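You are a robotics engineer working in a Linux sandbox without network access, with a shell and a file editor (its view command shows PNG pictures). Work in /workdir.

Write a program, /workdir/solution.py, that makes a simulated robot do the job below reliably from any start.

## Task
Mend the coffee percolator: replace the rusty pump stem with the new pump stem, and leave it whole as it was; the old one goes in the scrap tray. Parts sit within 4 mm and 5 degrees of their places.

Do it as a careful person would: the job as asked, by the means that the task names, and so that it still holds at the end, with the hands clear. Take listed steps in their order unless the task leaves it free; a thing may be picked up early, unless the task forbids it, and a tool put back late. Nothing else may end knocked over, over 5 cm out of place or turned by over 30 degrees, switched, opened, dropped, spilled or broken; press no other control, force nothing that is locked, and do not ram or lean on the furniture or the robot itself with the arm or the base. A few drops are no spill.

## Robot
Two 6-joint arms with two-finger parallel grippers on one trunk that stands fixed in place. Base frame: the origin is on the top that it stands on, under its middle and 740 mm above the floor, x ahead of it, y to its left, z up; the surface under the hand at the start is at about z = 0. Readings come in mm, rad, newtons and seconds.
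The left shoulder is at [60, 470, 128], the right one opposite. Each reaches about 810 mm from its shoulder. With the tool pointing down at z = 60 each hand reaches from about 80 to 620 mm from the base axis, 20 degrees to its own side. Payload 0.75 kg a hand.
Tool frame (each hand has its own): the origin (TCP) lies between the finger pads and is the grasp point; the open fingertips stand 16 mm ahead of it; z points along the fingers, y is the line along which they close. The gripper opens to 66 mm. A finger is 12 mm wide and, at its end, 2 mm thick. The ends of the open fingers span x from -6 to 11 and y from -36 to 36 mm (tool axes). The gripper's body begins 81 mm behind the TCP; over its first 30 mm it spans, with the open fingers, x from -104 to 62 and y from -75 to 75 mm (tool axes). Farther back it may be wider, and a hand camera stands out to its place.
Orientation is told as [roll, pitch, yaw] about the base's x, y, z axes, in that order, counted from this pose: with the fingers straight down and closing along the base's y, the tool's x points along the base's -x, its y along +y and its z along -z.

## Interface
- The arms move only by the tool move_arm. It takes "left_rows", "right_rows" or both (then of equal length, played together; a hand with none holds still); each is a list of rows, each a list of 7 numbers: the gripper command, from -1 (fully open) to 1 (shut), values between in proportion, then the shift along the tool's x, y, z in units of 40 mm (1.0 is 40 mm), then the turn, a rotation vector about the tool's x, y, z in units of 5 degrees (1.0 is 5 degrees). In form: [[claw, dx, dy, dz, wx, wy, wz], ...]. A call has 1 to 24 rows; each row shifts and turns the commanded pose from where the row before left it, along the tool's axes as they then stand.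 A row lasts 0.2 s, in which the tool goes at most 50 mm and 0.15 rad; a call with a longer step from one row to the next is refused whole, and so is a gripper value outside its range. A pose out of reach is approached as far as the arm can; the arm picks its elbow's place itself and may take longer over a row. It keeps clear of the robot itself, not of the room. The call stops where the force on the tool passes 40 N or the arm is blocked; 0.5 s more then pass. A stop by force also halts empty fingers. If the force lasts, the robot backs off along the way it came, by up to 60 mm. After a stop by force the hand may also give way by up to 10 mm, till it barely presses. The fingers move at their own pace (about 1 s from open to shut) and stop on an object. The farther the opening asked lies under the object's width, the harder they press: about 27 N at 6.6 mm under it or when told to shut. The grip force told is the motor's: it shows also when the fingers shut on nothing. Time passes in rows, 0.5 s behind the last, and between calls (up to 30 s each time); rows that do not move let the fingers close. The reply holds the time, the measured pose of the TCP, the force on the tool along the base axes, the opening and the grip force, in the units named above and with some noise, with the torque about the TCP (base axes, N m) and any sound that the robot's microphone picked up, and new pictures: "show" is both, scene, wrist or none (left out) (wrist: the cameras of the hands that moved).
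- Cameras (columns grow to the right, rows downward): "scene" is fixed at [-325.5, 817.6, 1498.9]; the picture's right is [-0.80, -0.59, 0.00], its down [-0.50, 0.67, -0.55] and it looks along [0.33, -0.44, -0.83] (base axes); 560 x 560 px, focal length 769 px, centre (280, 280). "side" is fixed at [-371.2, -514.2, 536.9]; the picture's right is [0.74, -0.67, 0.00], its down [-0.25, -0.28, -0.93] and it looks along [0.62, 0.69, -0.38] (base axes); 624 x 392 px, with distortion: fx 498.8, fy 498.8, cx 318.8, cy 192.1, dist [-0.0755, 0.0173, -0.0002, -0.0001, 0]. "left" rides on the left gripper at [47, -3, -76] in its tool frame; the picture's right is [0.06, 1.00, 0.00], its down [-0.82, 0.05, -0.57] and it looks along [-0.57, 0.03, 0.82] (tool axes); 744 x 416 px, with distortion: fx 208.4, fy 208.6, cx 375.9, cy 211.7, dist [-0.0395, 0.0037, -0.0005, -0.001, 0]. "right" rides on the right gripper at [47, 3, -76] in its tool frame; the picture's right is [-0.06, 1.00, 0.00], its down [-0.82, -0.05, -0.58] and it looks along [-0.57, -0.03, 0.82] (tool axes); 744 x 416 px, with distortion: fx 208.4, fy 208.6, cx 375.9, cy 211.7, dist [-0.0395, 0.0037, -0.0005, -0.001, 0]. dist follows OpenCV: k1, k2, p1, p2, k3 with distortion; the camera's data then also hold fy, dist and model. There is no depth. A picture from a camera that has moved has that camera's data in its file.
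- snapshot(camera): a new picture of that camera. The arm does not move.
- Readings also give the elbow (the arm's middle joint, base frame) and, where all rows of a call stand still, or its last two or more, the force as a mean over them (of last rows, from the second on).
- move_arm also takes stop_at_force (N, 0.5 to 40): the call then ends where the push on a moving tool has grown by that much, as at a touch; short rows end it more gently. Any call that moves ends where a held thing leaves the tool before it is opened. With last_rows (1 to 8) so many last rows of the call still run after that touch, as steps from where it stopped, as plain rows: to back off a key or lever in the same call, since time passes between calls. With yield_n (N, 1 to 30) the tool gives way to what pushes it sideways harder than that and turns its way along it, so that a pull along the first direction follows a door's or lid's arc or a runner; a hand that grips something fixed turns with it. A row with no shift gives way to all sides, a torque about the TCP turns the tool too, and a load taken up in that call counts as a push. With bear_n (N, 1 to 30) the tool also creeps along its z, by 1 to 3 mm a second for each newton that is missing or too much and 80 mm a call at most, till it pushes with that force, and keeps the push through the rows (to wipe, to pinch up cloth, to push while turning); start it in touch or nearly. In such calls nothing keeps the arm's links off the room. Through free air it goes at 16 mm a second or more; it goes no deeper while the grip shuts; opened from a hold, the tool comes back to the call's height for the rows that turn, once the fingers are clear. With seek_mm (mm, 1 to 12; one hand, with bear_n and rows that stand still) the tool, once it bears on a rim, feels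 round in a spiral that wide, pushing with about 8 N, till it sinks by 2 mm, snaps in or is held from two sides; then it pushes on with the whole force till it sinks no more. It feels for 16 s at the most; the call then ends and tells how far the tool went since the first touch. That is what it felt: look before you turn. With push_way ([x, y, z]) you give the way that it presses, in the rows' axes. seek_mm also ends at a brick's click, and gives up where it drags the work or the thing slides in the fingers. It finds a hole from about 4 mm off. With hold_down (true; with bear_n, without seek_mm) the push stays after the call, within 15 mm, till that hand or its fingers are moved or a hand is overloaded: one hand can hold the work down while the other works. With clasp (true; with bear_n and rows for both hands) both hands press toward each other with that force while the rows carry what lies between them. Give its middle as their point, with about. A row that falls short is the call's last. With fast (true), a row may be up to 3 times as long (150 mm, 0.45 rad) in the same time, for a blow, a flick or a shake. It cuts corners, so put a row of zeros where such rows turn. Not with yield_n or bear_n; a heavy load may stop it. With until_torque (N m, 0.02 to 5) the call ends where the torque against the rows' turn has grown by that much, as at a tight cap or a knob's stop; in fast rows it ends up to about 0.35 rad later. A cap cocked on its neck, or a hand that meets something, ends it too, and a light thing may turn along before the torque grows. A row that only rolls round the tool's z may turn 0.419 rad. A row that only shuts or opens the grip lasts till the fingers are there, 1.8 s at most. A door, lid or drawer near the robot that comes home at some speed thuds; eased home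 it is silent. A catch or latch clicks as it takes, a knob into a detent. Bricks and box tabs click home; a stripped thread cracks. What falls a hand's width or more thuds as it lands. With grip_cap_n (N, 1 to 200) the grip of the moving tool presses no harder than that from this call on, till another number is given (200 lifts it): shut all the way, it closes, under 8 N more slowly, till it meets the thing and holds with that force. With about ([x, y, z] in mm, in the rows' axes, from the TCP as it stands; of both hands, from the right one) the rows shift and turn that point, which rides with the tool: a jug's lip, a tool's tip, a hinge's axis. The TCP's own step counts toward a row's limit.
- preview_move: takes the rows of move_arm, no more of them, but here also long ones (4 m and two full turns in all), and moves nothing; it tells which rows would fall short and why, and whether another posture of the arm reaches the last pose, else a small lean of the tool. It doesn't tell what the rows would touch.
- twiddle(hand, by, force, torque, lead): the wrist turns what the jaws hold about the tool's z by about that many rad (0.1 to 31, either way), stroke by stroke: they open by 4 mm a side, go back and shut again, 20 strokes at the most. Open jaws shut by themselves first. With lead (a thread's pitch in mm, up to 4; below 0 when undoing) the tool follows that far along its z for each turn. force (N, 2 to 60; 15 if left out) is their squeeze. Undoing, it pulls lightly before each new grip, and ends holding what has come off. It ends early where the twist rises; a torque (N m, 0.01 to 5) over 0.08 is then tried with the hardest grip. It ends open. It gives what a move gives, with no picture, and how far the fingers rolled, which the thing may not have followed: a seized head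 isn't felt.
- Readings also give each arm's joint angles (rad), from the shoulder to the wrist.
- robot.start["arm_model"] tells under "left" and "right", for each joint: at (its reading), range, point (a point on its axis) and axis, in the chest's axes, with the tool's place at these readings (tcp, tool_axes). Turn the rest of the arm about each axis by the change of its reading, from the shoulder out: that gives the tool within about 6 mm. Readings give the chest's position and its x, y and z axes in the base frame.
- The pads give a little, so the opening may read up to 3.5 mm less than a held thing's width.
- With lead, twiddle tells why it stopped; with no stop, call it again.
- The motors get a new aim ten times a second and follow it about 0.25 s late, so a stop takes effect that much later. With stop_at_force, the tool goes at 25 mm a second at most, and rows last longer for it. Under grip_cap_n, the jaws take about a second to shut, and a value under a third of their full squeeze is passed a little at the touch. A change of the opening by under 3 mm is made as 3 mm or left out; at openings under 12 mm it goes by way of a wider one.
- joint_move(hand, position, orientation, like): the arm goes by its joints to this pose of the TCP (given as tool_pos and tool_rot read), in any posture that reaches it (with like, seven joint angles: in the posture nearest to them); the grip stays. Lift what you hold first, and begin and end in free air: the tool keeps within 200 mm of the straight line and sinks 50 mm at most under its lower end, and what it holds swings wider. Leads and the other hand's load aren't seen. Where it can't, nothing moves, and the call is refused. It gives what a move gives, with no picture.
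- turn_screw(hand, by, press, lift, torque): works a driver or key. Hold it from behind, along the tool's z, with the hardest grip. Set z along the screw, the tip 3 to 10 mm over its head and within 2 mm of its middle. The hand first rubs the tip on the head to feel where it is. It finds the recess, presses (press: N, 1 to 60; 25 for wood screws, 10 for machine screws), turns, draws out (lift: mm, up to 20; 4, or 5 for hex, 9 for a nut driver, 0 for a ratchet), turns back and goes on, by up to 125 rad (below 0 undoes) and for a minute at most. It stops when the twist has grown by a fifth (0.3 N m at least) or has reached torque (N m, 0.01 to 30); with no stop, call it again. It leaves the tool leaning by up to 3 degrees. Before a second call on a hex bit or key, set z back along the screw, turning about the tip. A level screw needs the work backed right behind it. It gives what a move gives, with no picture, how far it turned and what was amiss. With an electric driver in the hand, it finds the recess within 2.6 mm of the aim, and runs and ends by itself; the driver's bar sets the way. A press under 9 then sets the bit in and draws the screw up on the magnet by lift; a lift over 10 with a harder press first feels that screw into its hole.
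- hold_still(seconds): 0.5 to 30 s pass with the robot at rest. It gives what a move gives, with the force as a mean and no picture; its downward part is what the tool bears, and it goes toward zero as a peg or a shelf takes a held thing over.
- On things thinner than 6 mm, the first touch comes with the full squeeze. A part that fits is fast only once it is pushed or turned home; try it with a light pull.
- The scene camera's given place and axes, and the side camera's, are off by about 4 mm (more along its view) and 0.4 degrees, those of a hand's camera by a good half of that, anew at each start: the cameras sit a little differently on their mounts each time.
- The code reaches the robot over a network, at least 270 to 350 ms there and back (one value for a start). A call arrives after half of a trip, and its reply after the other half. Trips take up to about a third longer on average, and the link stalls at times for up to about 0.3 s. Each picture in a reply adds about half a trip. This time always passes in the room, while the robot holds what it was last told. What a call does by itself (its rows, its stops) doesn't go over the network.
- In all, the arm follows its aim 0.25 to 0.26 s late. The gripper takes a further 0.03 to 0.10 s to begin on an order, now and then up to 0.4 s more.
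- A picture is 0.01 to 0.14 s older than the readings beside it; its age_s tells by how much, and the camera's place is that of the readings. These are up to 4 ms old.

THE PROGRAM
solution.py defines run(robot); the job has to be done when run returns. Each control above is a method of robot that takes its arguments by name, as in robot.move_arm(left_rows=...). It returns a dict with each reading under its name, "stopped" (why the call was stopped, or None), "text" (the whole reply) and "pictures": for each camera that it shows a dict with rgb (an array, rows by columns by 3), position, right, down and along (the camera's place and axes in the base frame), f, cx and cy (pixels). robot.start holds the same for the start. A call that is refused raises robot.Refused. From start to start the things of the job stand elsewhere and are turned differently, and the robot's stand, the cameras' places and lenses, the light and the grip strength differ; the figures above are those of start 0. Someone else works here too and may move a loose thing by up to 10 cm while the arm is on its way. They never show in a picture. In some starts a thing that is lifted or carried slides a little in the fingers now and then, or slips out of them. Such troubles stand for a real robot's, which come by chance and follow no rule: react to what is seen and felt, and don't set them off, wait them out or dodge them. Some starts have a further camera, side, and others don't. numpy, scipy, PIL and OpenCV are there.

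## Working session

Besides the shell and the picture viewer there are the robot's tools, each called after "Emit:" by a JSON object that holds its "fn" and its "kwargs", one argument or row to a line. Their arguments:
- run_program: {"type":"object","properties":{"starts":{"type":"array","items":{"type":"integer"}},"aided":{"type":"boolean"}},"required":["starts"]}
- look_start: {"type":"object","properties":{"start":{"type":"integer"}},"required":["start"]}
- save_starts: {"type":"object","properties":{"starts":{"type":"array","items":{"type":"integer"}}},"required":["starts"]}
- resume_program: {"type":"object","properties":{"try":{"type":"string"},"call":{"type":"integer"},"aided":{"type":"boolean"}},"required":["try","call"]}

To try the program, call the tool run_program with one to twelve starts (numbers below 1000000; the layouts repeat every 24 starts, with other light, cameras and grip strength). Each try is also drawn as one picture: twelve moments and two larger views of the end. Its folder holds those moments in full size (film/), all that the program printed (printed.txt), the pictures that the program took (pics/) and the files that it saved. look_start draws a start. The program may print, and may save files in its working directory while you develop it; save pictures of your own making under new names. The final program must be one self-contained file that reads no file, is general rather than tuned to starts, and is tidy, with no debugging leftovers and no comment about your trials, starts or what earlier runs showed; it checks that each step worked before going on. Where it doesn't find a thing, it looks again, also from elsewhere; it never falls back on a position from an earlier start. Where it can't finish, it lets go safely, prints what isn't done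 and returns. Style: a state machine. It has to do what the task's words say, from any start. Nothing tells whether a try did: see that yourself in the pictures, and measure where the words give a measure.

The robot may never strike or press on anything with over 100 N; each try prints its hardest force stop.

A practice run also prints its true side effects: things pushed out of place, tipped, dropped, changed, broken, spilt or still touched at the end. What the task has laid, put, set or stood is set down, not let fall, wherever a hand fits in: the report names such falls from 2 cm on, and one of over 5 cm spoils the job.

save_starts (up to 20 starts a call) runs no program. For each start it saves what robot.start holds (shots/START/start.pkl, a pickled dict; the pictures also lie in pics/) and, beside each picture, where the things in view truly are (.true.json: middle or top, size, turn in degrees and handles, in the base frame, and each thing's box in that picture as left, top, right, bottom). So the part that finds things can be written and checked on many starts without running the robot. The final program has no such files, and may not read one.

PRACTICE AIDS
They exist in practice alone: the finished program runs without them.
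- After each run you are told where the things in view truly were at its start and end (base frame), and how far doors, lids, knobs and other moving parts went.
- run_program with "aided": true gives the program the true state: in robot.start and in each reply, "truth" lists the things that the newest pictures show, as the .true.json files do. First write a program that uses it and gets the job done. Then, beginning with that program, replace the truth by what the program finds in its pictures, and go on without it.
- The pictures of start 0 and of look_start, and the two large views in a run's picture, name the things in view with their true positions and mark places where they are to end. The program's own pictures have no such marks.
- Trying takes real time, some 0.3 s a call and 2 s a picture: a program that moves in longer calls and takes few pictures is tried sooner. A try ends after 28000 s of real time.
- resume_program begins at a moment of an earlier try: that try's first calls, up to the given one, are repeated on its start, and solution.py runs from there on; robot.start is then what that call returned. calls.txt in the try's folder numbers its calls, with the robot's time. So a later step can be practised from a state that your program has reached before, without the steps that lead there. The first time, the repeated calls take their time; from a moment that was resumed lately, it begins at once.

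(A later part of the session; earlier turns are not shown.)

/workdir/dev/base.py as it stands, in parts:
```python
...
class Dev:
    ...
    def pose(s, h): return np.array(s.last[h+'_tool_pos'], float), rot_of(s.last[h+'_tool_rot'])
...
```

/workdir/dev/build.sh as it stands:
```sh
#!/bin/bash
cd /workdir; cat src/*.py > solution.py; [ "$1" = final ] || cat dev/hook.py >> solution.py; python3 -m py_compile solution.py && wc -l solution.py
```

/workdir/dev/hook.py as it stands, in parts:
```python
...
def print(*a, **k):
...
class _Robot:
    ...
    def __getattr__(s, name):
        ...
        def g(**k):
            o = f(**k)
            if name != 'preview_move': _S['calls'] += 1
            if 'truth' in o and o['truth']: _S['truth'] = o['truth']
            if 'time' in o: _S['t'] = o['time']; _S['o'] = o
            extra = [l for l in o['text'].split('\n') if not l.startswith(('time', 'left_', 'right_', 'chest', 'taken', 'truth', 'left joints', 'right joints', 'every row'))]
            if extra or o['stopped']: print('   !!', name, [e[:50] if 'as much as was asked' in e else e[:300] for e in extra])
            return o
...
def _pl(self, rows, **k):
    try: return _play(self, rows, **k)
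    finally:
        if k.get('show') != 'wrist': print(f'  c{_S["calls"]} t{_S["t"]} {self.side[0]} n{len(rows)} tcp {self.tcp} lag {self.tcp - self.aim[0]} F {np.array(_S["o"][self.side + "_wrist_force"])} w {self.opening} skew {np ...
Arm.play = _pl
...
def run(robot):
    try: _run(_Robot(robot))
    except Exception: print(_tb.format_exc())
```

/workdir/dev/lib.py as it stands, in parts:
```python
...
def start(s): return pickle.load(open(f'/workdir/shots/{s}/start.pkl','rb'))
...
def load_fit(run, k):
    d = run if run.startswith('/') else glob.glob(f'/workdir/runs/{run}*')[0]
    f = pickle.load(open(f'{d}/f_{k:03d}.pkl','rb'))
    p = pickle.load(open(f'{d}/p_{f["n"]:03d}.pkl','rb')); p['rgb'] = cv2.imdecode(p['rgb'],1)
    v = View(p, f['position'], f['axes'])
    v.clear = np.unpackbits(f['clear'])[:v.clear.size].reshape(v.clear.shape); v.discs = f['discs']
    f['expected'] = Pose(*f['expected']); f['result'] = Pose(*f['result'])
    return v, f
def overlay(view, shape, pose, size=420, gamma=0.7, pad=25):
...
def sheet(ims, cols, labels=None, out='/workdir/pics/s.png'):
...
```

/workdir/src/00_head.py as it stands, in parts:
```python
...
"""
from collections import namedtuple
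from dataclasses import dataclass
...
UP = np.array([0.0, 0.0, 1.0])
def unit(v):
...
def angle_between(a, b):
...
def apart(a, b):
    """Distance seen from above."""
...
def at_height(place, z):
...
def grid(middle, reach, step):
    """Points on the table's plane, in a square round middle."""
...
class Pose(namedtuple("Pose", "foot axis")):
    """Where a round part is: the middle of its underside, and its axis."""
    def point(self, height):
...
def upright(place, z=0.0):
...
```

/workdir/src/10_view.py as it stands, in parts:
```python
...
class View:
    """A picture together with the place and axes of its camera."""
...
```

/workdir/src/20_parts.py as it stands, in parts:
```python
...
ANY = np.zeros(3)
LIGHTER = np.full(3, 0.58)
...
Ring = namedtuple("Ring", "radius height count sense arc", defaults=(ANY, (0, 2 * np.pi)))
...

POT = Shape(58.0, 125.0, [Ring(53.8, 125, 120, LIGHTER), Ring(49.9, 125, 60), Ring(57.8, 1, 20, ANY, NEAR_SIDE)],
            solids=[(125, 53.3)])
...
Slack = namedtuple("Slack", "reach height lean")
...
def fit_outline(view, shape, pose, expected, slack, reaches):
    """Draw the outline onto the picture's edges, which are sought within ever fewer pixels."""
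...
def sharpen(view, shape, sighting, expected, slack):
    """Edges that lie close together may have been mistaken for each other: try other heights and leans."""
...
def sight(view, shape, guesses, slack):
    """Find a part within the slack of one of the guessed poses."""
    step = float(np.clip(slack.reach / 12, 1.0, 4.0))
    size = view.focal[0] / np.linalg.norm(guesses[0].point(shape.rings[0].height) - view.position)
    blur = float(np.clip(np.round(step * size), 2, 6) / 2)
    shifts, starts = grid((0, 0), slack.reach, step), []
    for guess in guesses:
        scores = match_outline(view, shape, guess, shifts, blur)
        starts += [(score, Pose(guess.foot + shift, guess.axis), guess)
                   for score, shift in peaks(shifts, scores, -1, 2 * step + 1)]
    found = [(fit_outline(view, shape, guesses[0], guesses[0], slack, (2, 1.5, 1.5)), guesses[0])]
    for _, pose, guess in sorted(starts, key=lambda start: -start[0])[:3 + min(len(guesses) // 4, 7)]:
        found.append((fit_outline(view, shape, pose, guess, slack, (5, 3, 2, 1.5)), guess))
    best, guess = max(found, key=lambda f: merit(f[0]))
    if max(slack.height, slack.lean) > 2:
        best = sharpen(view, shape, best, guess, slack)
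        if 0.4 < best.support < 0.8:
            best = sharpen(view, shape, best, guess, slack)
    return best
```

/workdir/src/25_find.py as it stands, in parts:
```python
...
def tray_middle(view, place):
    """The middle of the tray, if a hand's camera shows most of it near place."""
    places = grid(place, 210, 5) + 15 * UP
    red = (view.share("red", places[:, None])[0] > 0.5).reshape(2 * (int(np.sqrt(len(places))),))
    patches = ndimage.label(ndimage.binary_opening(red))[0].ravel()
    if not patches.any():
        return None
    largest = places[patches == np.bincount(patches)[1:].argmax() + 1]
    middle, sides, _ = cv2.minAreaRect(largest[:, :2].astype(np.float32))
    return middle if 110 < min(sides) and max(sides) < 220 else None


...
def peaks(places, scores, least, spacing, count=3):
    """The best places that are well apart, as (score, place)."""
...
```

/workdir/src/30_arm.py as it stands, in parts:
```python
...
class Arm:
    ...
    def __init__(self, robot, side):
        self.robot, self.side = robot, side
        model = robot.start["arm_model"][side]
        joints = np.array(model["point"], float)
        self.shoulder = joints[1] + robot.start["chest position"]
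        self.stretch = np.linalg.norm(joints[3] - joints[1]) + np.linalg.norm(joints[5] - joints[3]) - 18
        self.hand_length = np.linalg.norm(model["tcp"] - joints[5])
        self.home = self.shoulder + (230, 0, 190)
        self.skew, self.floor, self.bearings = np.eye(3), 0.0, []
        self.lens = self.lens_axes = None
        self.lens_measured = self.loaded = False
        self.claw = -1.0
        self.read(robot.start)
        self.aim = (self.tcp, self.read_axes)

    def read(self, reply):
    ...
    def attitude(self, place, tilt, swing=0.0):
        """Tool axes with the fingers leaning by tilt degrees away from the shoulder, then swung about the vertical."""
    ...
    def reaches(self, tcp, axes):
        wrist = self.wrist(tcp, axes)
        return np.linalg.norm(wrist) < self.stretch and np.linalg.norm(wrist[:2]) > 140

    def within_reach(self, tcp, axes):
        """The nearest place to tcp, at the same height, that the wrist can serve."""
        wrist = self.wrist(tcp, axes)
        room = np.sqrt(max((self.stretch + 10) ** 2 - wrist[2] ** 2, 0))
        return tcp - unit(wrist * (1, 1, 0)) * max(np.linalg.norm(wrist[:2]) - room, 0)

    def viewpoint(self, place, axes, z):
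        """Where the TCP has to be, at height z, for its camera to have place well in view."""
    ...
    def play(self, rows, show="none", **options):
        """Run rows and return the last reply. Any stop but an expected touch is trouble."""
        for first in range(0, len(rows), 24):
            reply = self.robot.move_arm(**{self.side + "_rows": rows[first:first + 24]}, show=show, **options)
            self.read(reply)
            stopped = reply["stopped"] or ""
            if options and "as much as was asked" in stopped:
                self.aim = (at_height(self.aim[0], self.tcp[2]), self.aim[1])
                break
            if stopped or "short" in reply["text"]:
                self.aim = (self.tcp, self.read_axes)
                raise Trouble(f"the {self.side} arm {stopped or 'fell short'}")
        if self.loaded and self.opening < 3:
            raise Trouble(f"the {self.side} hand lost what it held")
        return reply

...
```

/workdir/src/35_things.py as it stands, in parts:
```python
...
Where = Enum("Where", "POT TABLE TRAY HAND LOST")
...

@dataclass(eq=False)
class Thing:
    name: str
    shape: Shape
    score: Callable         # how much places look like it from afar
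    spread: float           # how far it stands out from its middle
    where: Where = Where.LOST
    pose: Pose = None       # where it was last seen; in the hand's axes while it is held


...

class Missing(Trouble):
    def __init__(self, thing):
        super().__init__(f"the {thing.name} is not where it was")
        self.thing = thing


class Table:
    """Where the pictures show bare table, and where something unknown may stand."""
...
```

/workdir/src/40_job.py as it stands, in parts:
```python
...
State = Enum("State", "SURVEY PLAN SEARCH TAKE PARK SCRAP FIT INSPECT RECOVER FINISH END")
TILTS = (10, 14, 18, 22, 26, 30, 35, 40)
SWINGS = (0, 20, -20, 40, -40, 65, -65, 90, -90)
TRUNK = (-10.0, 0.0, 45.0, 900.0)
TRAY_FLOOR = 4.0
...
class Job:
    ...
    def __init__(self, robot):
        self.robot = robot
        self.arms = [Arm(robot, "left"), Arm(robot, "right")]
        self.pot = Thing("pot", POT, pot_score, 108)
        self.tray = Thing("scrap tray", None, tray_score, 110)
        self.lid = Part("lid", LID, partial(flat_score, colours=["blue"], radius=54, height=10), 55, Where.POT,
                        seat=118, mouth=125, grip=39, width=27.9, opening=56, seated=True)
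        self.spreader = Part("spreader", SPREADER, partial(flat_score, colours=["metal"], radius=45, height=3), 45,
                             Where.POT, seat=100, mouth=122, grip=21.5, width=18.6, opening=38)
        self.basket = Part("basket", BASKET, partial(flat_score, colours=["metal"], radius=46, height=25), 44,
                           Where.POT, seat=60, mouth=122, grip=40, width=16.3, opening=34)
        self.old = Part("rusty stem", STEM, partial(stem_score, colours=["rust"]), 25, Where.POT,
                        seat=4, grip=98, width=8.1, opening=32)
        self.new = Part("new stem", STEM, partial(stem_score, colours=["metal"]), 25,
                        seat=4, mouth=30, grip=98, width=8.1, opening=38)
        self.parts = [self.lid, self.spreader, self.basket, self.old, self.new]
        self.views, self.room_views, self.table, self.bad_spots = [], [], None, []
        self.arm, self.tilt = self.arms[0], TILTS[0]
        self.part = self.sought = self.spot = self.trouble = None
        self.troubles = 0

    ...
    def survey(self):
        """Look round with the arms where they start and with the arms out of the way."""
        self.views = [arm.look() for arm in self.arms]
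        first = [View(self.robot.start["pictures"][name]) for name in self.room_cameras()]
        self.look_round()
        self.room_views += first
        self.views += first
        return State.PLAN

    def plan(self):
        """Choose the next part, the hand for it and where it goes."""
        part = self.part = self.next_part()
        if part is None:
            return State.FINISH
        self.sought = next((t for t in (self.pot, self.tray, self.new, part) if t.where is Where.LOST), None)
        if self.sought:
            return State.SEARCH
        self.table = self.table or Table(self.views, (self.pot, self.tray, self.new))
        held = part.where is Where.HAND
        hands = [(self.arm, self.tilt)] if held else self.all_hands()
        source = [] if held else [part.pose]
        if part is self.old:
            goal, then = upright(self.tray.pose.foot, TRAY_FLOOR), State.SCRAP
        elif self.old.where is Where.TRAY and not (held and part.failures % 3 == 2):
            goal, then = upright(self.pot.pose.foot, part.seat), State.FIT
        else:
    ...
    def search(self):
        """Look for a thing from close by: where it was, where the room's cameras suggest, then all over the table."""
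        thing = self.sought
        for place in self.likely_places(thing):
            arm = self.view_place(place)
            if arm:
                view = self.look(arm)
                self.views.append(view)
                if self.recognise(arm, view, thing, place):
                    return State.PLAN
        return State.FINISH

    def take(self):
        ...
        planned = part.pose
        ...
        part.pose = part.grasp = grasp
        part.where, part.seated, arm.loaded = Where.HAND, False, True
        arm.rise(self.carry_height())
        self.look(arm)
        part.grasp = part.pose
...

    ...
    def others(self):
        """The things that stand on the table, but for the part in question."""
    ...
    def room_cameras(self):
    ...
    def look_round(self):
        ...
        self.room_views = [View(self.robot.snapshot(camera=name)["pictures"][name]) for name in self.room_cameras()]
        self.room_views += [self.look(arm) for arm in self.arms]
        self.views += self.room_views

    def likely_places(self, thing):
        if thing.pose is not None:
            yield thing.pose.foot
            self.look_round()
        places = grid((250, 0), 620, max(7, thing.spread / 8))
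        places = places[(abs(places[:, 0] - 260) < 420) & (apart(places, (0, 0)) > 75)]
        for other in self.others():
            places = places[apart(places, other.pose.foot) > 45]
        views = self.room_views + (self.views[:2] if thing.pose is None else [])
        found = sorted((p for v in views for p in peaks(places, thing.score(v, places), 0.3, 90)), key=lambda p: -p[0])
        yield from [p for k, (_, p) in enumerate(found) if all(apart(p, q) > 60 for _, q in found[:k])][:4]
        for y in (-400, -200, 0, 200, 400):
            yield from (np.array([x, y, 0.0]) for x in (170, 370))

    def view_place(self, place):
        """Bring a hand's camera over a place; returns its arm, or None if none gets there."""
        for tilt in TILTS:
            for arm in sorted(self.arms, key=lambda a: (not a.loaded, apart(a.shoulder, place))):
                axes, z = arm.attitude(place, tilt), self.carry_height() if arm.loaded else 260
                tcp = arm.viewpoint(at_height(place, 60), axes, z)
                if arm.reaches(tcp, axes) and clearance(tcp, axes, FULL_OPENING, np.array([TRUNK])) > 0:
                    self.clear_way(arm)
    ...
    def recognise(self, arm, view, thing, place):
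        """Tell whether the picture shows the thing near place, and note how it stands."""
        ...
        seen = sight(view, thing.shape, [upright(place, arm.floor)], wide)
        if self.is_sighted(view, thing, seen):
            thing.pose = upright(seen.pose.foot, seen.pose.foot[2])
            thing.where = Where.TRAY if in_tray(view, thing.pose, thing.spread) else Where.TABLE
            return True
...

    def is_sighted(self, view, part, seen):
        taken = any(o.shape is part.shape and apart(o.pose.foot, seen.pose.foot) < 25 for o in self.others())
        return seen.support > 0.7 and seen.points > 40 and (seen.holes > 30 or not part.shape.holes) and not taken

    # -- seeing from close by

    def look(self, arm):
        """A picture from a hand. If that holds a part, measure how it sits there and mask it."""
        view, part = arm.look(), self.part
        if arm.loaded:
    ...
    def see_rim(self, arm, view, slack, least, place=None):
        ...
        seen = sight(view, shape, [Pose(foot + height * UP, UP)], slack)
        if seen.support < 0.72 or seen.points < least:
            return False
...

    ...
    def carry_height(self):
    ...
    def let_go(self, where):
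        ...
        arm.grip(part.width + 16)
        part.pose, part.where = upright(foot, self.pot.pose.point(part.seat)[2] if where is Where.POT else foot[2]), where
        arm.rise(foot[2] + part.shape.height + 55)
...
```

View /workdir/pics/s.png

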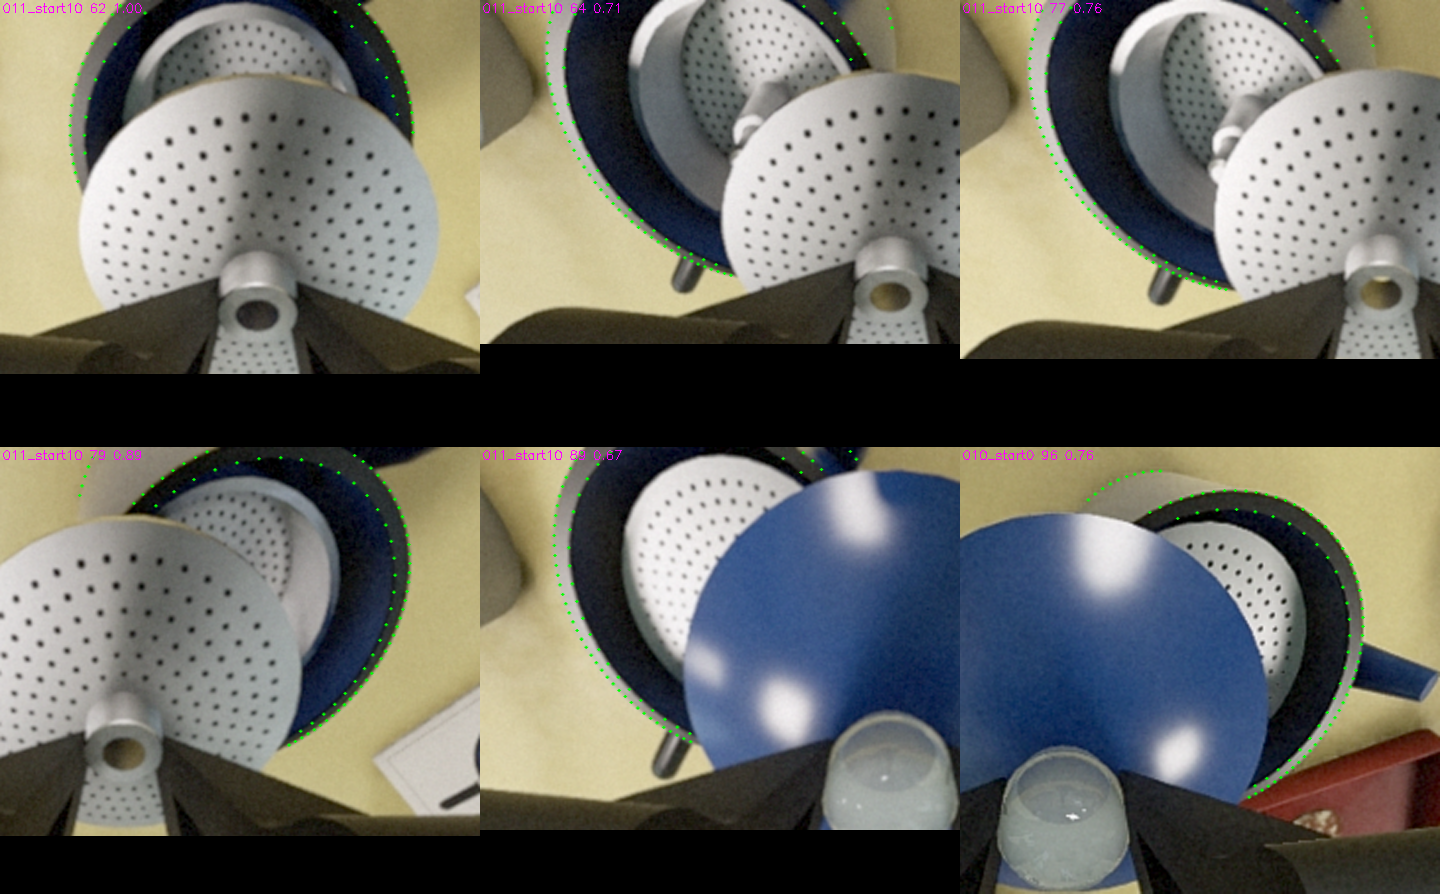

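```bash
cd /workdir && sed -i "s|glob.glob(f'/workdir/runs/{run}\*')\[0\]|sorted(glob.glob(f'/workdir/runs/{run}*'))[0]|" dev/lib.py && python3 dev/t1.py | tail -1 && echo ok
```

```text
[158.0, 342.1, 387.8] [0.1, -0.1, 128.2]
ok
```

View /workdir/pics/s.png

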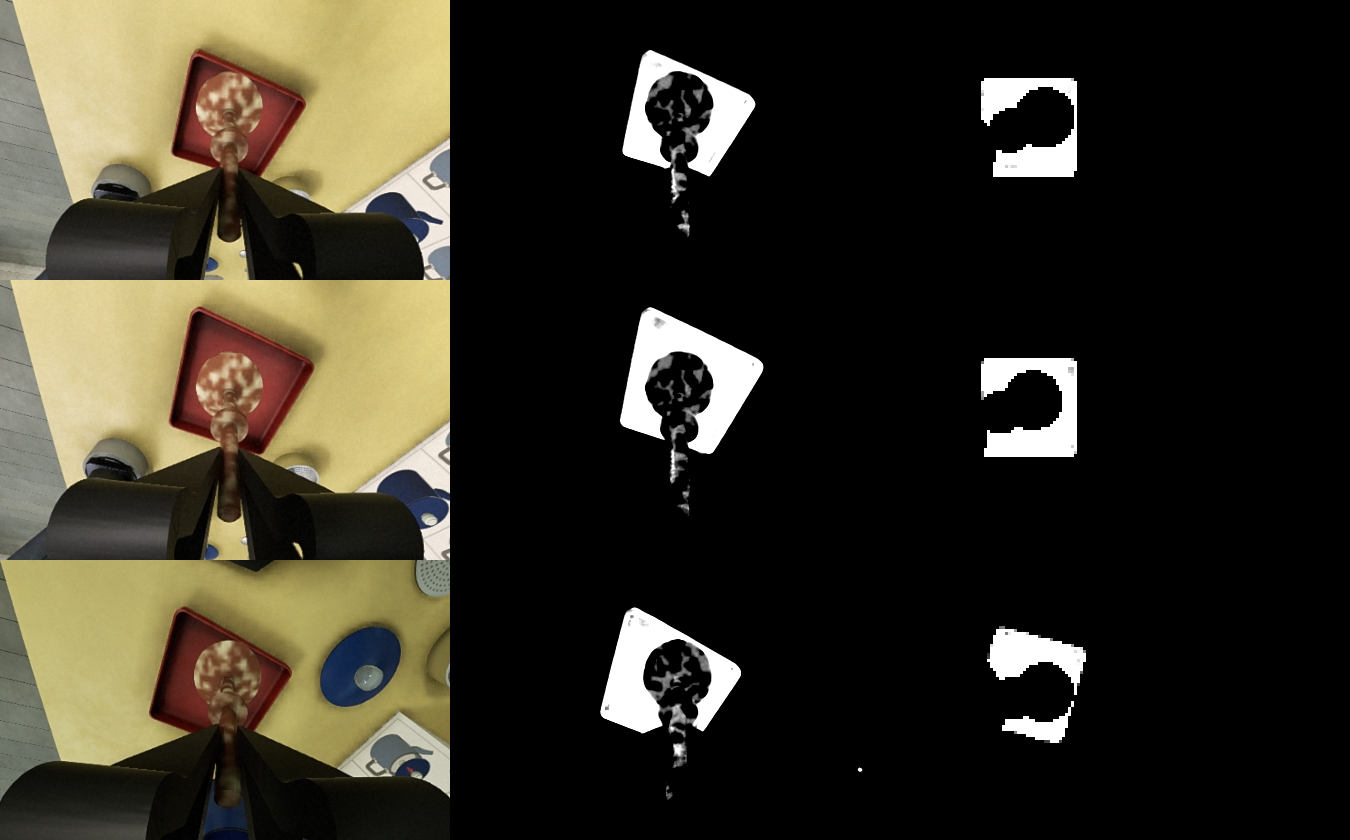

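```bash
cd /workdir && cat > dev/t2.py <<'E'
exec(open('/workdir/dev/lib.py').read())
import re
senses={'lighter':LIGHTER,'y1':np.array([0.7,0.7,-0.4]),'y2':np.array([0.65,0.65,-0.8]),'any':ANY}
res={k:[] for k in senses}
for d in sorted(glob.glob('/workdir/runs/011_start*')):
    if d.endswith(('start11',)): continue
    for l in open(d+'/log.txt'):
        m=re.match(r'\s+#(\d+) pic\d+ POT r(\d+) g1 sup (\S+) n (\d+)',l)
        if not m or int(m[2])>50 or float(m[3])<0.55: continue
        v,f=load_fit(d,int(m[1]))
        sl=Slack(*f['slack'])
        for k,s in senses.items():
            P=POT._replace(rings=[POT.rings[0]._replace(sense=s)]+POT.rings[1:])
            r=fit_outline(v,P,f['result'],f['expected'],sl,(3,2,1.5,1.5))
            res[k].append([r.support,r.points,*(r.pose.point(125)-f['result'].point(125)),sl.lean<1])
for k,r in res.items():
    r=np.array(r)
    for held in (0,1):
        q=r[r[:,5]==held]
        print(k,held,len(q),'sup pct',np.percentile(q[:,0],[0,5,25,50]).round(2),'shift mean',q[:,2:5].mean(0),'max',abs(q[:,2:5]).max(0))
E
time python3 dev/t2.py
```

```text
lighter 0 130 sup pct [0.78 0.85 0.9  0.93] shift mean [-0.  0. -0.] max [0.03 0.09 0.06]
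lighter 1 81 sup pct [0.6  0.76 0.89 0.94] shift mean [-0. -0. -0.] max [0.05 0.06 0.06]
y1 0 130 sup pct [0.78 0.85 0.9  0.93] shift mean [-0.   -0.   -0.01] max [0.03 0.09 0.1 ]
y1 1 81 sup pct [0.6  0.77 0.89 0.94] shift mean [-0.   -0.   -0.03] max [0.09 0.11 0.14]
y2 0 130 sup pct [0.83 0.87 0.91 0.93] shift mean [-0.   -0.01 -0.01] max [0.05 0.1  0.13]
y2 1 81 sup pct [0.58 0.82 0.9  0.93] shift mean [ 0.   -0.01 -0.05] max [0.19 0.27 0.33]
any 0 130 sup pct [0.86 0.9  0.94 0.96] shift mean [-0.    0.    0.01] max [0.03 0.09 0.13]
any 1 81 sup pct [0.58 0.89 0.94 0.96] shift mean [-0.    0.    0.02] max [0.2  0.09 0.19]
real	0m13.929s
user	0m13.458s
sys	0m0.498s
```

```bash
cd /workdir && cat > dev/t1.py <<'E'
exec(open('/workdir/dev/lib.py').read())
v,f=load_fit('011_start4',71)
r=sight(v,POT._replace(rings=[POT.rings[0]._replace(sense=ANY)]+POT.rings[1:]),[f['expected']],Slack(*f['slack']))
print(r, f['expected'])
sheet([overlay(v,POT,f['result'],size=600,pad=40),overlay(v,POT,r.pose,size=600,pad=40)],2)
E
python3 dev/t1.py; sed -n 255,280p runs/011_start4/log.txt | grep -v TRUE | cut -c1-160 | grep "POT\|>>"
```

```text
Sighting(pose=Pose(foot=array([164.55,  20.13,   3.21]), axis=array([-0., -0.,  1.])), support=np.float64(0.8876404494382022), points=79, holes=0) Pose(foot=array([164.63,  16.57,   4.2 ]), axis=array([0., 0., 1.]))
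>> INSPECT spreader left tilt 10 spot [400. 350.   0.]
   #064 pic53 POT r8 g1 sup 0.87 n 132 h 0 foot [168.5  14.5   4.3] d [ 3.  -1.9  0.9] lean [-1.4  0.7]
>> TAKE lid left tilt 10 spot [400. 350.   0.]
>> FIT lid left tilt 10 spot [400. 350.   0.]
   #071 pic58 POT r25 g1 sup 0.62 n 56 h 0 foot [168.8  18.8   4. ] d [ 4.2  2.2 -0.2] lean [ 0. -0.]
```

View /workdir/pics/s.png

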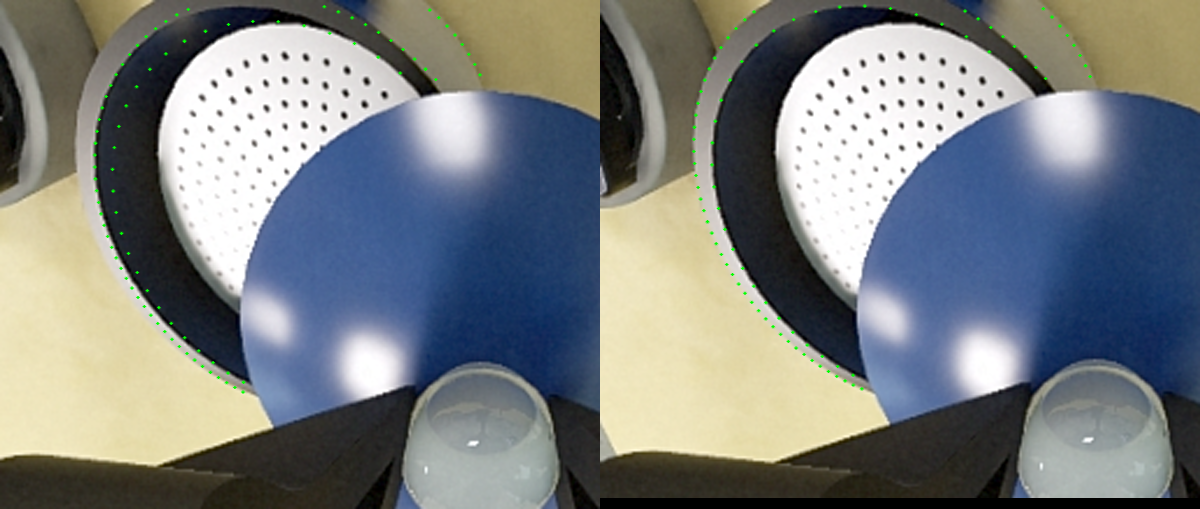

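```bash
cd /workdir && python3 - <<'E'
import re
p='/workdir/src/20_parts.py'; s=open(p).read()
s=s.replace('''    if max(slack.height, slack.lean) > 2:
        best = sharpen(view, shape, best, guess, slack)
        if 0.4 < best.support < 0.8:
            best = sharpen(view, shape, best, guess, slack)
''','''    if max(slack.height, slack.lean) > 2:
        best = sharpen(view, shape, best, guess, slack)
    if 0.4 < best.support < 0.85:
        best = sharpen(view, shape, best, guess, slack)
''')
open(p,'w').write(s)
E
cat > dev/t2.py <<'E'
exec(open('/workdir/dev/lib.py').read())
import re
UNBLUE=np.array([0.75,0.65,0.0])
senses={'L/A':(LIGHTER,ANY),'A/A':(ANY,ANY),'A/U':(ANY,UNBLUE)}
res={k:[] for k in senses}
rng=np.random.default_rng(0)
for d in sorted(glob.glob('/workdir/runs/011_start*')):
    if d.endswith(('start11',)): continue
    for l in open(d+'/log.txt'):
        m=re.match(r'\s+#(\d+) pic\d+ POT r(\d+) g1 sup (\S+) n (\d+)',l)
        if not m or int(m[2])>50 or float(m[3])<0.55: continue
        v,f=load_fit(d,int(m[1]))
        sl=Slack(*f['slack'])
        if sl.lean>1 and rng.random()<0.5: continue
        g=Pose(f['result'].foot+np.r_[rng.uniform(-0.6,0.6,2)*sl.reach,rng.uniform(-.5,.5)*sl.height],UP)
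        rs={}
        for k,s in senses.items():
            P=POT._replace(rings=[POT.rings[0]._replace(sense=s[0]),POT.rings[1]._replace(sense=s[1]),POT.rings[2]])
            r=sight(v,P,[g],sl); rs[k]=r
            res[k].append([r.support,r.points,*(r.pose.point(125)-f['result'].point(125)),sl.lean<1])
        if max(apart(r.pose.point(125),f['result'].point(125)) for r in rs.values())>0.8:
            print(d[-8:],m[1],{k:(round(float(r.support),2),r.points,round(float(apart(r.pose.point(125),f['result'].point(125))),1)) for k,r in rs.items()})
for k,r in res.items():
    r=np.array(r)
    for held in (0,1):
        q=r[r[:,5]==held]
        print(k,held,len(q),'sup pct',np.percentile(q[:,0],[0,5,25,50]).round(2),'shift mean',q[:,2:5].mean(0),'max',abs(q[:,2:5]).max(0))
E
time python3 dev/t2.py
```

```text
_start10 064 {'L/A': (0.59, 44, 3.6), 'A/A': (0.96, 69, 0.2), 'A/U': (0.97, 70, 0.2)}
_start10 077 {'L/A': (0.53, 46, 3.6), 'A/A': (0.96, 79, 0.2), 'A/U': (0.98, 80, 0.2)}
_start10 089 {'L/A': (0.6, 39, 3.7), 'A/A': (0.97, 65, 0.0), 'A/U': (0.96, 64, 0.0)}
1_start4 071 {'L/A': (0.62, 56, 0.1), 'A/A': (0.89, 79, 4.4), 'A/U': (0.89, 79, 4.4)}
L/A 0 77 sup pct [0.81 0.85 0.9  0.93] shift mean [0. 0. 0.] max [0.17 0.04 0.11]
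L/A 1 81 sup pct [0.53 0.76 0.89 0.94] shift mean [ 0.12 -0.05 -0.05] max [3.68 1.98 1.3 ]
A/A 0 77 sup pct [0.88 0.9  0.94 0.97] shift mean [-0.    0.    0.02] max [0.03 0.02 0.11]
A/A 1 81 sup pct [0.85 0.89 0.94 0.96] shift mean [-0.06  0.02  0.  ] max [4.26 1.29 0.84]
A/U 0 77 sup pct [0.82 0.86 0.92 0.95] shift mean [0.   0.   0.04] max [0.08 0.06 0.14]
A/U 1 81 sup pct [0.8  0.86 0.91 0.94] shift mean [-0.05  0.02  0.03] max [4.2  1.33 0.77]
real	1m45.163s
user	1m44.078s
sys	0m1.227s
```

```bash
cd /workdir && python3 - <<'E'
def sub(p, pairs):
    s=open(p).read()
    for a,b in pairs:
        assert s.count(a)==1,(p,a,s.count(a))
        s=s.replace(a,b)
    open(p,'w').write(s)
sub('src/20_parts.py',[("Ring(53.8, 125, 120, LIGHTER)","Ring(53.8, 125, 120)")])
sub('src/25_find.py',[('''    patches = ndimage.label(ndimage.binary_opening(red))[0].ravel()
''','''    red = ndimage.binary_opening(red)
    patches = (ndimage.label(ndimage.binary_dilation(red, iterations=6))[0] * red).ravel()
''')])
sub('src/30_arm.py',[
('''        self.stretch = np.linalg.norm(joints[3] - joints[1]) + np.linalg.norm(joints[5] - joints[3]) - 18
''','''        self.length = np.linalg.norm(joints[3] - joints[1]) + np.linalg.norm(joints[5] - joints[3])
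'''),
('''        wrist = self.wrist(tcp, axes)
        return np.linalg.norm(wrist) < self.stretch and np.linalg.norm(wrist[:2]) > 140
''','''        """Whether the elbow stays bent, the wrist in front of the shoulder and the hand within the wrist's range."""
        wrist = self.wrist(tcp, axes)
        span = np.linalg.norm(wrist)
        if span > self.length - 18 or wrist @ unit((tcp - self.shoulder) * (1, 1, 0)) < 140:
            return False
        slope = np.arcsin(wrist[2] / span) - np.arccos(span / self.length)
        forearm = np.cos(slope) * unit(wrist * (1, 1, 0)) + np.sin(slope) * UP
        return angle_between(forearm, axes[:, 2]) < 119
'''),
("(self.stretch + 10) ** 2","(self.length - 8) ** 2"),
("self.aim = (at_height(self.aim[0], self.tcp[2]), self.aim[1])","self.aim = (at_height(self.aim[0], self.tcp[2]), self.read_axes)"),
])
sub('src/35_things.py',[
('''class Missing(Trouble):''','''@dataclass
class Search:
    """How far the search for a thing has got."""
    rounds: int = 0
    leads: tuple = ()       # places still to be looked at in this round
    tried: tuple = ()


class Missing(Trouble):'''),
])
sub('src/40_job.py',[
('''        self.views, self.room_views, self.table, self.bad_spots = [], [], None, []
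''','''        self.views, self.room_views, self.table, self.bad_spots = [], [], None, []
        self.searches = defaultdict(Search)
'''),
('''        self.views = [arm.look() for arm in self.arms]
        first = [View(self.robot.start["pictures"][name]) for name in self.room_cameras()]
        self.look_round()
        self.room_views += first
        self.views += first
        return State.PLAN
''','''        first = [arm.look() for arm in self.arms]
        first += [View(self.robot.start["pictures"][name]) for name in self.room_cameras()]
        self.look_round()
        self.room_views += first
        self.views = list(self.room_views)
        return State.PLAN
'''),
('''        self.table = self.table or Table(self.views, (self.pot, self.tray, self.new))
''','''        if self.table is None:
            self.table, self.views = Table(self.views, (self.pot, self.tray, self.new)), []
'''),
('''        """Look for a thing from close by: where it was, where the room's cameras suggest, then all over the table."""
        thing = self.sought
        for place in self.likely_places(thing):
            arm = self.view_place(place)
            if arm:
                view = self.look(arm)
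                self.views.append(view)
                if self.recognise(arm, view, thing, place):
                    return State.PLAN
        return State.FINISH
''','''        """Look for a thing at the next of its likely places, from close by."""
        thing = self.sought
        search = self.searches[thing]
        while not search.leads:
            if search.rounds == 5:
                return State.FINISH
            search.rounds += 1
            search.leads = self.likely_places(thing, search.rounds)
        place, *search.leads = search.leads
        search.tried += (place,)
        arm = self.view_place(place, loaded_first=search.rounds == 1)
        if arm:
            view = self.look(arm)
            if self.table is None:
                self.views = self.views[:13] + [view]
            if not self.recognise(arm, view, thing, place):
                hints = [p for p in self.hints(thing, [view], 0.4)[:1] if apart(search.tried, p).min() > 60]
                search.leads = hints + search.leads
        return State.PLAN
'''),
('''        part.where, part.seated, arm.loaded = Where.HAND, False, True
''','''        part.where, part.seated, arm.loaded = Where.HAND, False, True
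        self.searches.clear()
'''),
('''        self.room_views += [self.look(arm) for arm in self.arms]
        self.views += self.room_views
''','''        self.room_views += [self.look(arm) for arm in self.arms]
'''),
('''    def likely_places(self, thing):
        if thing.pose is not None:
            yield thing.pose.foot
            self.look_round()
        places = grid((250, 0), 620, max(7, thing.spread / 8))
        places = places[(abs(places[:, 0] - 260) < 420) & (apart(places, (0, 0)) > 75)]
        for other in self.others():
            places = places[apart(places, other.pose.foot) > 45]
        views = self.room_views + (self.views[:2] if thing.pose is None else [])
        found = sorted((p for v in views for p in peaks(places, thing.score(v, places), 0.3, 90)), key=lambda p: -p[0])
        yield from [p for k, (_, p) in enumerate(found) if all(apart(p, q) > 60 for _, q in found[:k])][:4]
        for y in (-400, -200, 0, 200, 400):
            yield from (np.array([x, y, 0.0]) for x in (170, 370))

    def view_place(self, place):
        """Bring a hand's camera over a place; returns its arm, or None if none gets there."""
        for tilt in TILTS:
            for arm in sorted(self.arms, key=lambda a: (not a.loaded, apart(a.shoulder, place))):
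                axes, z = arm.attitude(place, tilt), self.carry_height() if arm.loaded else 260
                tcp = arm.viewpoint(at_height(place, 60), axes, z)
''','''    def likely_places(self, thing, search_round):
        """Where the thing was last; where a look round suggests; all over the table; then the first two again."""
        if search_round in (1, 4):
            return [] if thing.pose is None else [thing.pose.foot]
        if search_round == 3:
            return [np.array([x, y, 0.0]) for x, y in SWEEP]
        if thing.pose is not None or search_round > 2:
            self.look_round()
        return self.hints(thing, self.room_views + self.views[len(self.room_views):], 0.3)[:4]

    def hints(self, thing, views, least):
        """Places that look like the thing in these pictures, the likeliest first."""
        places = grid((250, 0), 620, max(7, thing.spread / 8))
        places = places[(abs(places[:, 0] - 260) < 420) & (apart(places, (0, 0)) > 75)]
        for other in self.others():
            if other is not self.tray:
                places = places[apart(places, other.pose.foot) > other.shape.radius + 10]
        found = [peak for view in views for peak in peaks(places, thing.score(view, places), least, 90)]
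        found = [place for _, place in sorted(found, key=lambda peak: -peak[0])]
        return [place for k, place in enumerate(found) if all(apart(place, other) > 60 for other in found[:k])]

    def view_place(self, place, loaded_first):
        """Bring a hand's camera over a place; returns its arm, or None if none gets there."""
        for tilt in TILTS:
            for arm in sorted(self.arms, key=lambda a: (a.loaded != loaded_first, apart(a.shoulder, place))):
                axes, z = arm.attitude(place, tilt), self.carry_height() if arm.loaded else 260
                tcp = arm.viewpoint(at_height(place, 60), axes, z) + 60 * arm.loaded * axes[:, 1]
'''),
('''TRUNK = (-10.0''','''SWEEP = [(170, -130), (170, 130), (370, 0), (370, -230), (370, 230), (370, -460), (370, 460), (10, -220), (10, 220)]
TRUNK = (-10.0'''),
('''        if self.is_sighted(view, thing, seen):
            thing.pose = upright(seen.pose.foot, seen.pose.foot[2])
''','''        looks_right = seen.support > 0.6 and thing.score(view, at_height(seen.pose.foot, 0)[None])[0] > 0.3
        if (looks_right or self.is_sighted(view, thing, seen)) and self.has_room(thing, seen.pose.foot):
            thing.pose = upright(seen.pose.foot, seen.pose.foot[2])
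'''),
('''        taken = any(o.shape is part.shape and apart(o.pose.foot, seen.pose.foot) < 25 for o in self.others())
        return seen.support > 0.7 and seen.points > 40 and (seen.holes > 30 or not part.shape.holes) and not taken
''','''        return seen.support > 0.7 and seen.points > 40 and (seen.holes > 30 or not part.shape.holes)

    def has_room(self, part, place):
        """Whether the part could stand there, beside the other things."""
        return all(apart(other.pose.foot, place) > 0.7 * (other.shape.radius + part.shape.radius)
                   for other in self.others() if other not in (self.tray, part))
'''),
("seen.support < 0.72 or seen.points < least","seen.support < 0.76 or seen.points < least"),
('''        part.pose, part.where = upright(foot, self.pot''','''        self.searches.clear()
        part.pose, part.where = upright(foot, self.pot'''),
])
sub('src/00_head.py',[("from collections import namedtuple","from collections import defaultdict, namedtuple")])
sub('dev/hook.py',[
("""skew {np.degrees(Rotation.from_matrix(self.skew).as_rotvec())[:2]}')""","""rot {np.degrees(Rotation.from_matrix(self.read_axes @ self.aim[1].T).as_rotvec())} skew {np.degrees(Rotation.from_matrix(self.skew).as_rotvec())[:2]}')"""),
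("e[:50] if 'as much as was asked' in e else e[:300]","e[:30] if e.endswith('as far along as the tool got') else e[:400]"),
("    except Exception: print(_tb.format_exc())","    except Exception: print(_tb.format_exc())\n    import resource; print('RSS', resource.getrusage(resource.RUSAGE_SELF).ru_maxrss // 1024, 'cpu', resource.getrusage(resource.RUSAGE_SELF).ru_utime)"),
])
E
sed -i 's/is_sighted(view, /is_sighted(/; s/def is_sighted(self, view, /def is_sighted(self, /' src/40_job.py; dev/build.sh
```

```text
1345 solution.py
```

Emit:
{"fn": "run_program", "kwargs": {
  "starts": [2,4,10,11,12,1],
  "aided": true
}}

```text
start 2: the program ran to its end; ended at 403 s after 223 calls; force stops 0; side effects: none; picture: runs/012_start2/film.png
truly, at the start (base frame, mm): percolator pot middle [290.0, 9.0, 63.0], turned -130.0 degrees; pump stem middle [284.0, -158.0, 59.0], turned 2.0 degrees; percolator lid middle [295.0, 16.0, 143.0], turned -130.0 degrees; perc scrap top [371.0, 236.0, 4.0], turned -76.0 degrees; scrap tray middle [371.0, 236.0, 15.0], turned -76.0 degrees; leaflet middle [650.0, -19.0, 133.0], turned -107.0 degrees
truly, at the end (base frame, mm): percolator pot middle [290.0, 10.0, 63.0], turned -129.0 degrees; pump stem middle [296.0, 16.0, 63.0], turned 12.0 degrees; percolator lid middle [296.0, 16.0, 143.0], turned -129.0 degrees; rusty pump stem middle [382.0, 226.0, 63.0], turned -104.0 degrees; perc scrap top [371.0, 236.0, 4.0], turned -76.0 degrees; scrap tray middle [371.0, 236.0, 15.0], turned -76.0 degrees
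Done: the percolator is mended.

start 4: the program ran to its end; ended at 372 s after 211 calls; force stops 0; side effects: none; picture: runs/012_start4/film.png
truly, at the start (base frame, mm): percolator pot middle [157.0, 3.0, 63.0], turned -87.0 degrees; pump stem middle [302.0, -144.0, 59.0], turned -168.0 degrees; percolator lid middle [156.0, 11.0, 143.0], turned -87.0 degrees; perc scrap top [212.0, 247.0, 4.0], turned -88.0 degrees; scrap tray middle [212.0, 247.0, 15.0], turned -88.0 degrees; leaflet middle [628.0, 129.0, 133.0], turned -73.0 degrees
truly, at the end (base frame, mm): percolator pot middle [157.0, 3.0, 63.0], turned -87.0 degrees; pump stem middle [157.0, 12.0, 63.0], turned -161.0 degrees; percolator lid middle [158.0, 11.0, 143.0], turned -87.0 degrees; rusty pump stem middle [222.0, 237.0, 63.0], turned -64.0 degrees; perc scrap top [212.0, 247.0, 4.0], turned -88.0 degrees; scrap tray middle [212.0, 247.0, 15.0], turned -88.0 degrees
Done: the percolator is mended.

start 10: the program ran to its end; ended at 428 s after 246 calls; force stops 0; side effects: none; picture: runs/012_start10/film.png
truly, at the start (base frame, mm): percolator pot middle [190.0, 54.0, 63.0], turned -106.0 degrees; pump stem middle [339.0, -138.0, 59.0], turned 131.0 degrees; percolator lid middle [192.0, 62.0, 143.0], turned -106.0 degrees; perc scrap top [288.0, 339.0, 4.0], turned -74.0 degrees; scrap tray middle [288.0, 339.0, 15.0], turned -74.0 degrees; leaflet middle [557.0, 192.0, 133.0], turned -96.0 degrees
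truly, at the end (base frame, mm): percolator pot middle [190.0, 56.0, 63.0], turned -106.0 degrees; pump stem middle [192.0, 64.0, 63.0], turned 148.0 degrees; percolator lid middle [193.0, 62.0, 143.0], turned -110.0 degrees; rusty pump stem middle [301.0, 328.0, 63.0], turned -68.0 degrees; perc scrap top [288.0, 339.0, 4.0], turned -74.0 degrees; scrap tray middle [288.0, 339.0, 15.0], turned -74.0 degrees; leaflet middle [557.0, 192.0, 133.0], turned -96.0 degrees
Trouble at FIT: the left arm stopped in row 1 (left hand): the held thing left the tool
Done: the percolator is mended.

start 11: the program ran to its end; ended at 436 s after 243 calls; force stops 0; side effects: none; picture: runs/012_start11/film.png
truly, at the start (base frame, mm): percolator pot middle [297.0, -96.0, 63.0], turned -111.0 degrees; pump stem middle [93.0, -59.0, 59.0], turned 10.0 degrees; percolator lid middle [300.0, -88.0, 143.0], turned -111.0 degrees; perc scrap top [157.0, 212.0, 4.0], turned -103.0 degrees; scrap tray middle [157.0, 212.0, 15.0], turned -103.0 degrees; leaflet middle [594.0, -112.0, 133.0], turned -79.0 degrees
truly, at the end (base frame, mm): percolator pot middle [297.0, -96.0, 63.0], turned -111.0 degrees; pump stem middle [299.0, -88.0, 63.0], turned 3.0 degrees; percolator lid middle [300.0, -88.0, 143.0], turned -113.0 degrees; rusty pump stem middle [163.0, 204.0, 63.0], turned -83.0 degrees; perc scrap top [157.0, 212.0, 4.0], turned -103.0 degrees; scrap tray middle [157.0, 212.0, 15.0], turned -103.0 degrees
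Done: the percolator is mended.

start 12: the program ran to its end; ended at 391 s after 214 calls; force stops 0; side effects: none; picture: runs/012_start12/film.png
truly, at the start (base frame, mm): percolator pot middle [174.0, -5.0, 63.0], turned -61.0 degrees; pump stem middle [289.0, -204.0, 59.0], turned 47.0 degrees; percolator lid middle [170.0, 2.0, 143.0], turned -61.0 degrees; perc scrap top [194.0, 229.0, 4.0], turned -78.0 degrees; scrap tray middle [194.0, 229.0, 15.0], turned -78.0 degrees; leaflet middle [610.0, -157.0, 133.0], turned -102.0 degrees
truly, at the end (base frame, mm): percolator pot middle [174.0, -5.0, 63.0], turned -61.0 degrees; pump stem middle [171.0, 2.0, 63.0], turned 80.0 degrees; percolator lid middle [170.0, 1.0, 143.0], turned -62.0 degrees; rusty pump stem middle [204.0, 225.0, 63.0], turned -49.0 degrees; perc scrap top [194.0, 229.0, 4.0], turned -78.0 degrees; scrap tray middle [194.0, 229.0, 15.0], turned -78.0 degrees
Done: the percolator is mended.

start 1: the program ran to its end; ended at 439 s after 241 calls; force stops 0; side effects: none; picture: runs/012_start1/film.png
truly, at the start (base frame, mm): percolator pot middle [142.0, -75.0, 63.0], turned -81.0 degrees; pump stem middle [347.0, -188.0, 59.0], turned 172.0 degrees; percolator lid middle [141.0, -67.0, 143.0], turned -81.0 degrees; perc scrap top [161.0, 190.0, 4.0], turned -92.0 degrees; scrap tray middle [161.0, 190.0, 15.0], turned -92.0 degrees; leaflet middle [586.0, 97.0, 133.0], turned -100.0 degrees
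truly, at the end (base frame, mm): percolator pot middle [142.0, -75.0, 63.0], turned -81.0 degrees; pump stem middle [141.0, -66.0, 63.0], turned -150.0 degrees; coffee spreader middle [141.0, -66.0, 108.0], turned -79.0 degrees; percolator lid middle [141.0, -67.0, 143.0], turned -76.0 degrees; rusty pump stem middle [160.0, 184.0, 63.0], turned -73.0 degrees; perc scrap top [161.0, 190.0, 4.0], turned -92.0 degrees; scrap tray middle [161.0, 190.0, 15.0], turned -92.0 degrees
Trouble at FIT: the pot is not where it was
Done: the percolator is mended.
```

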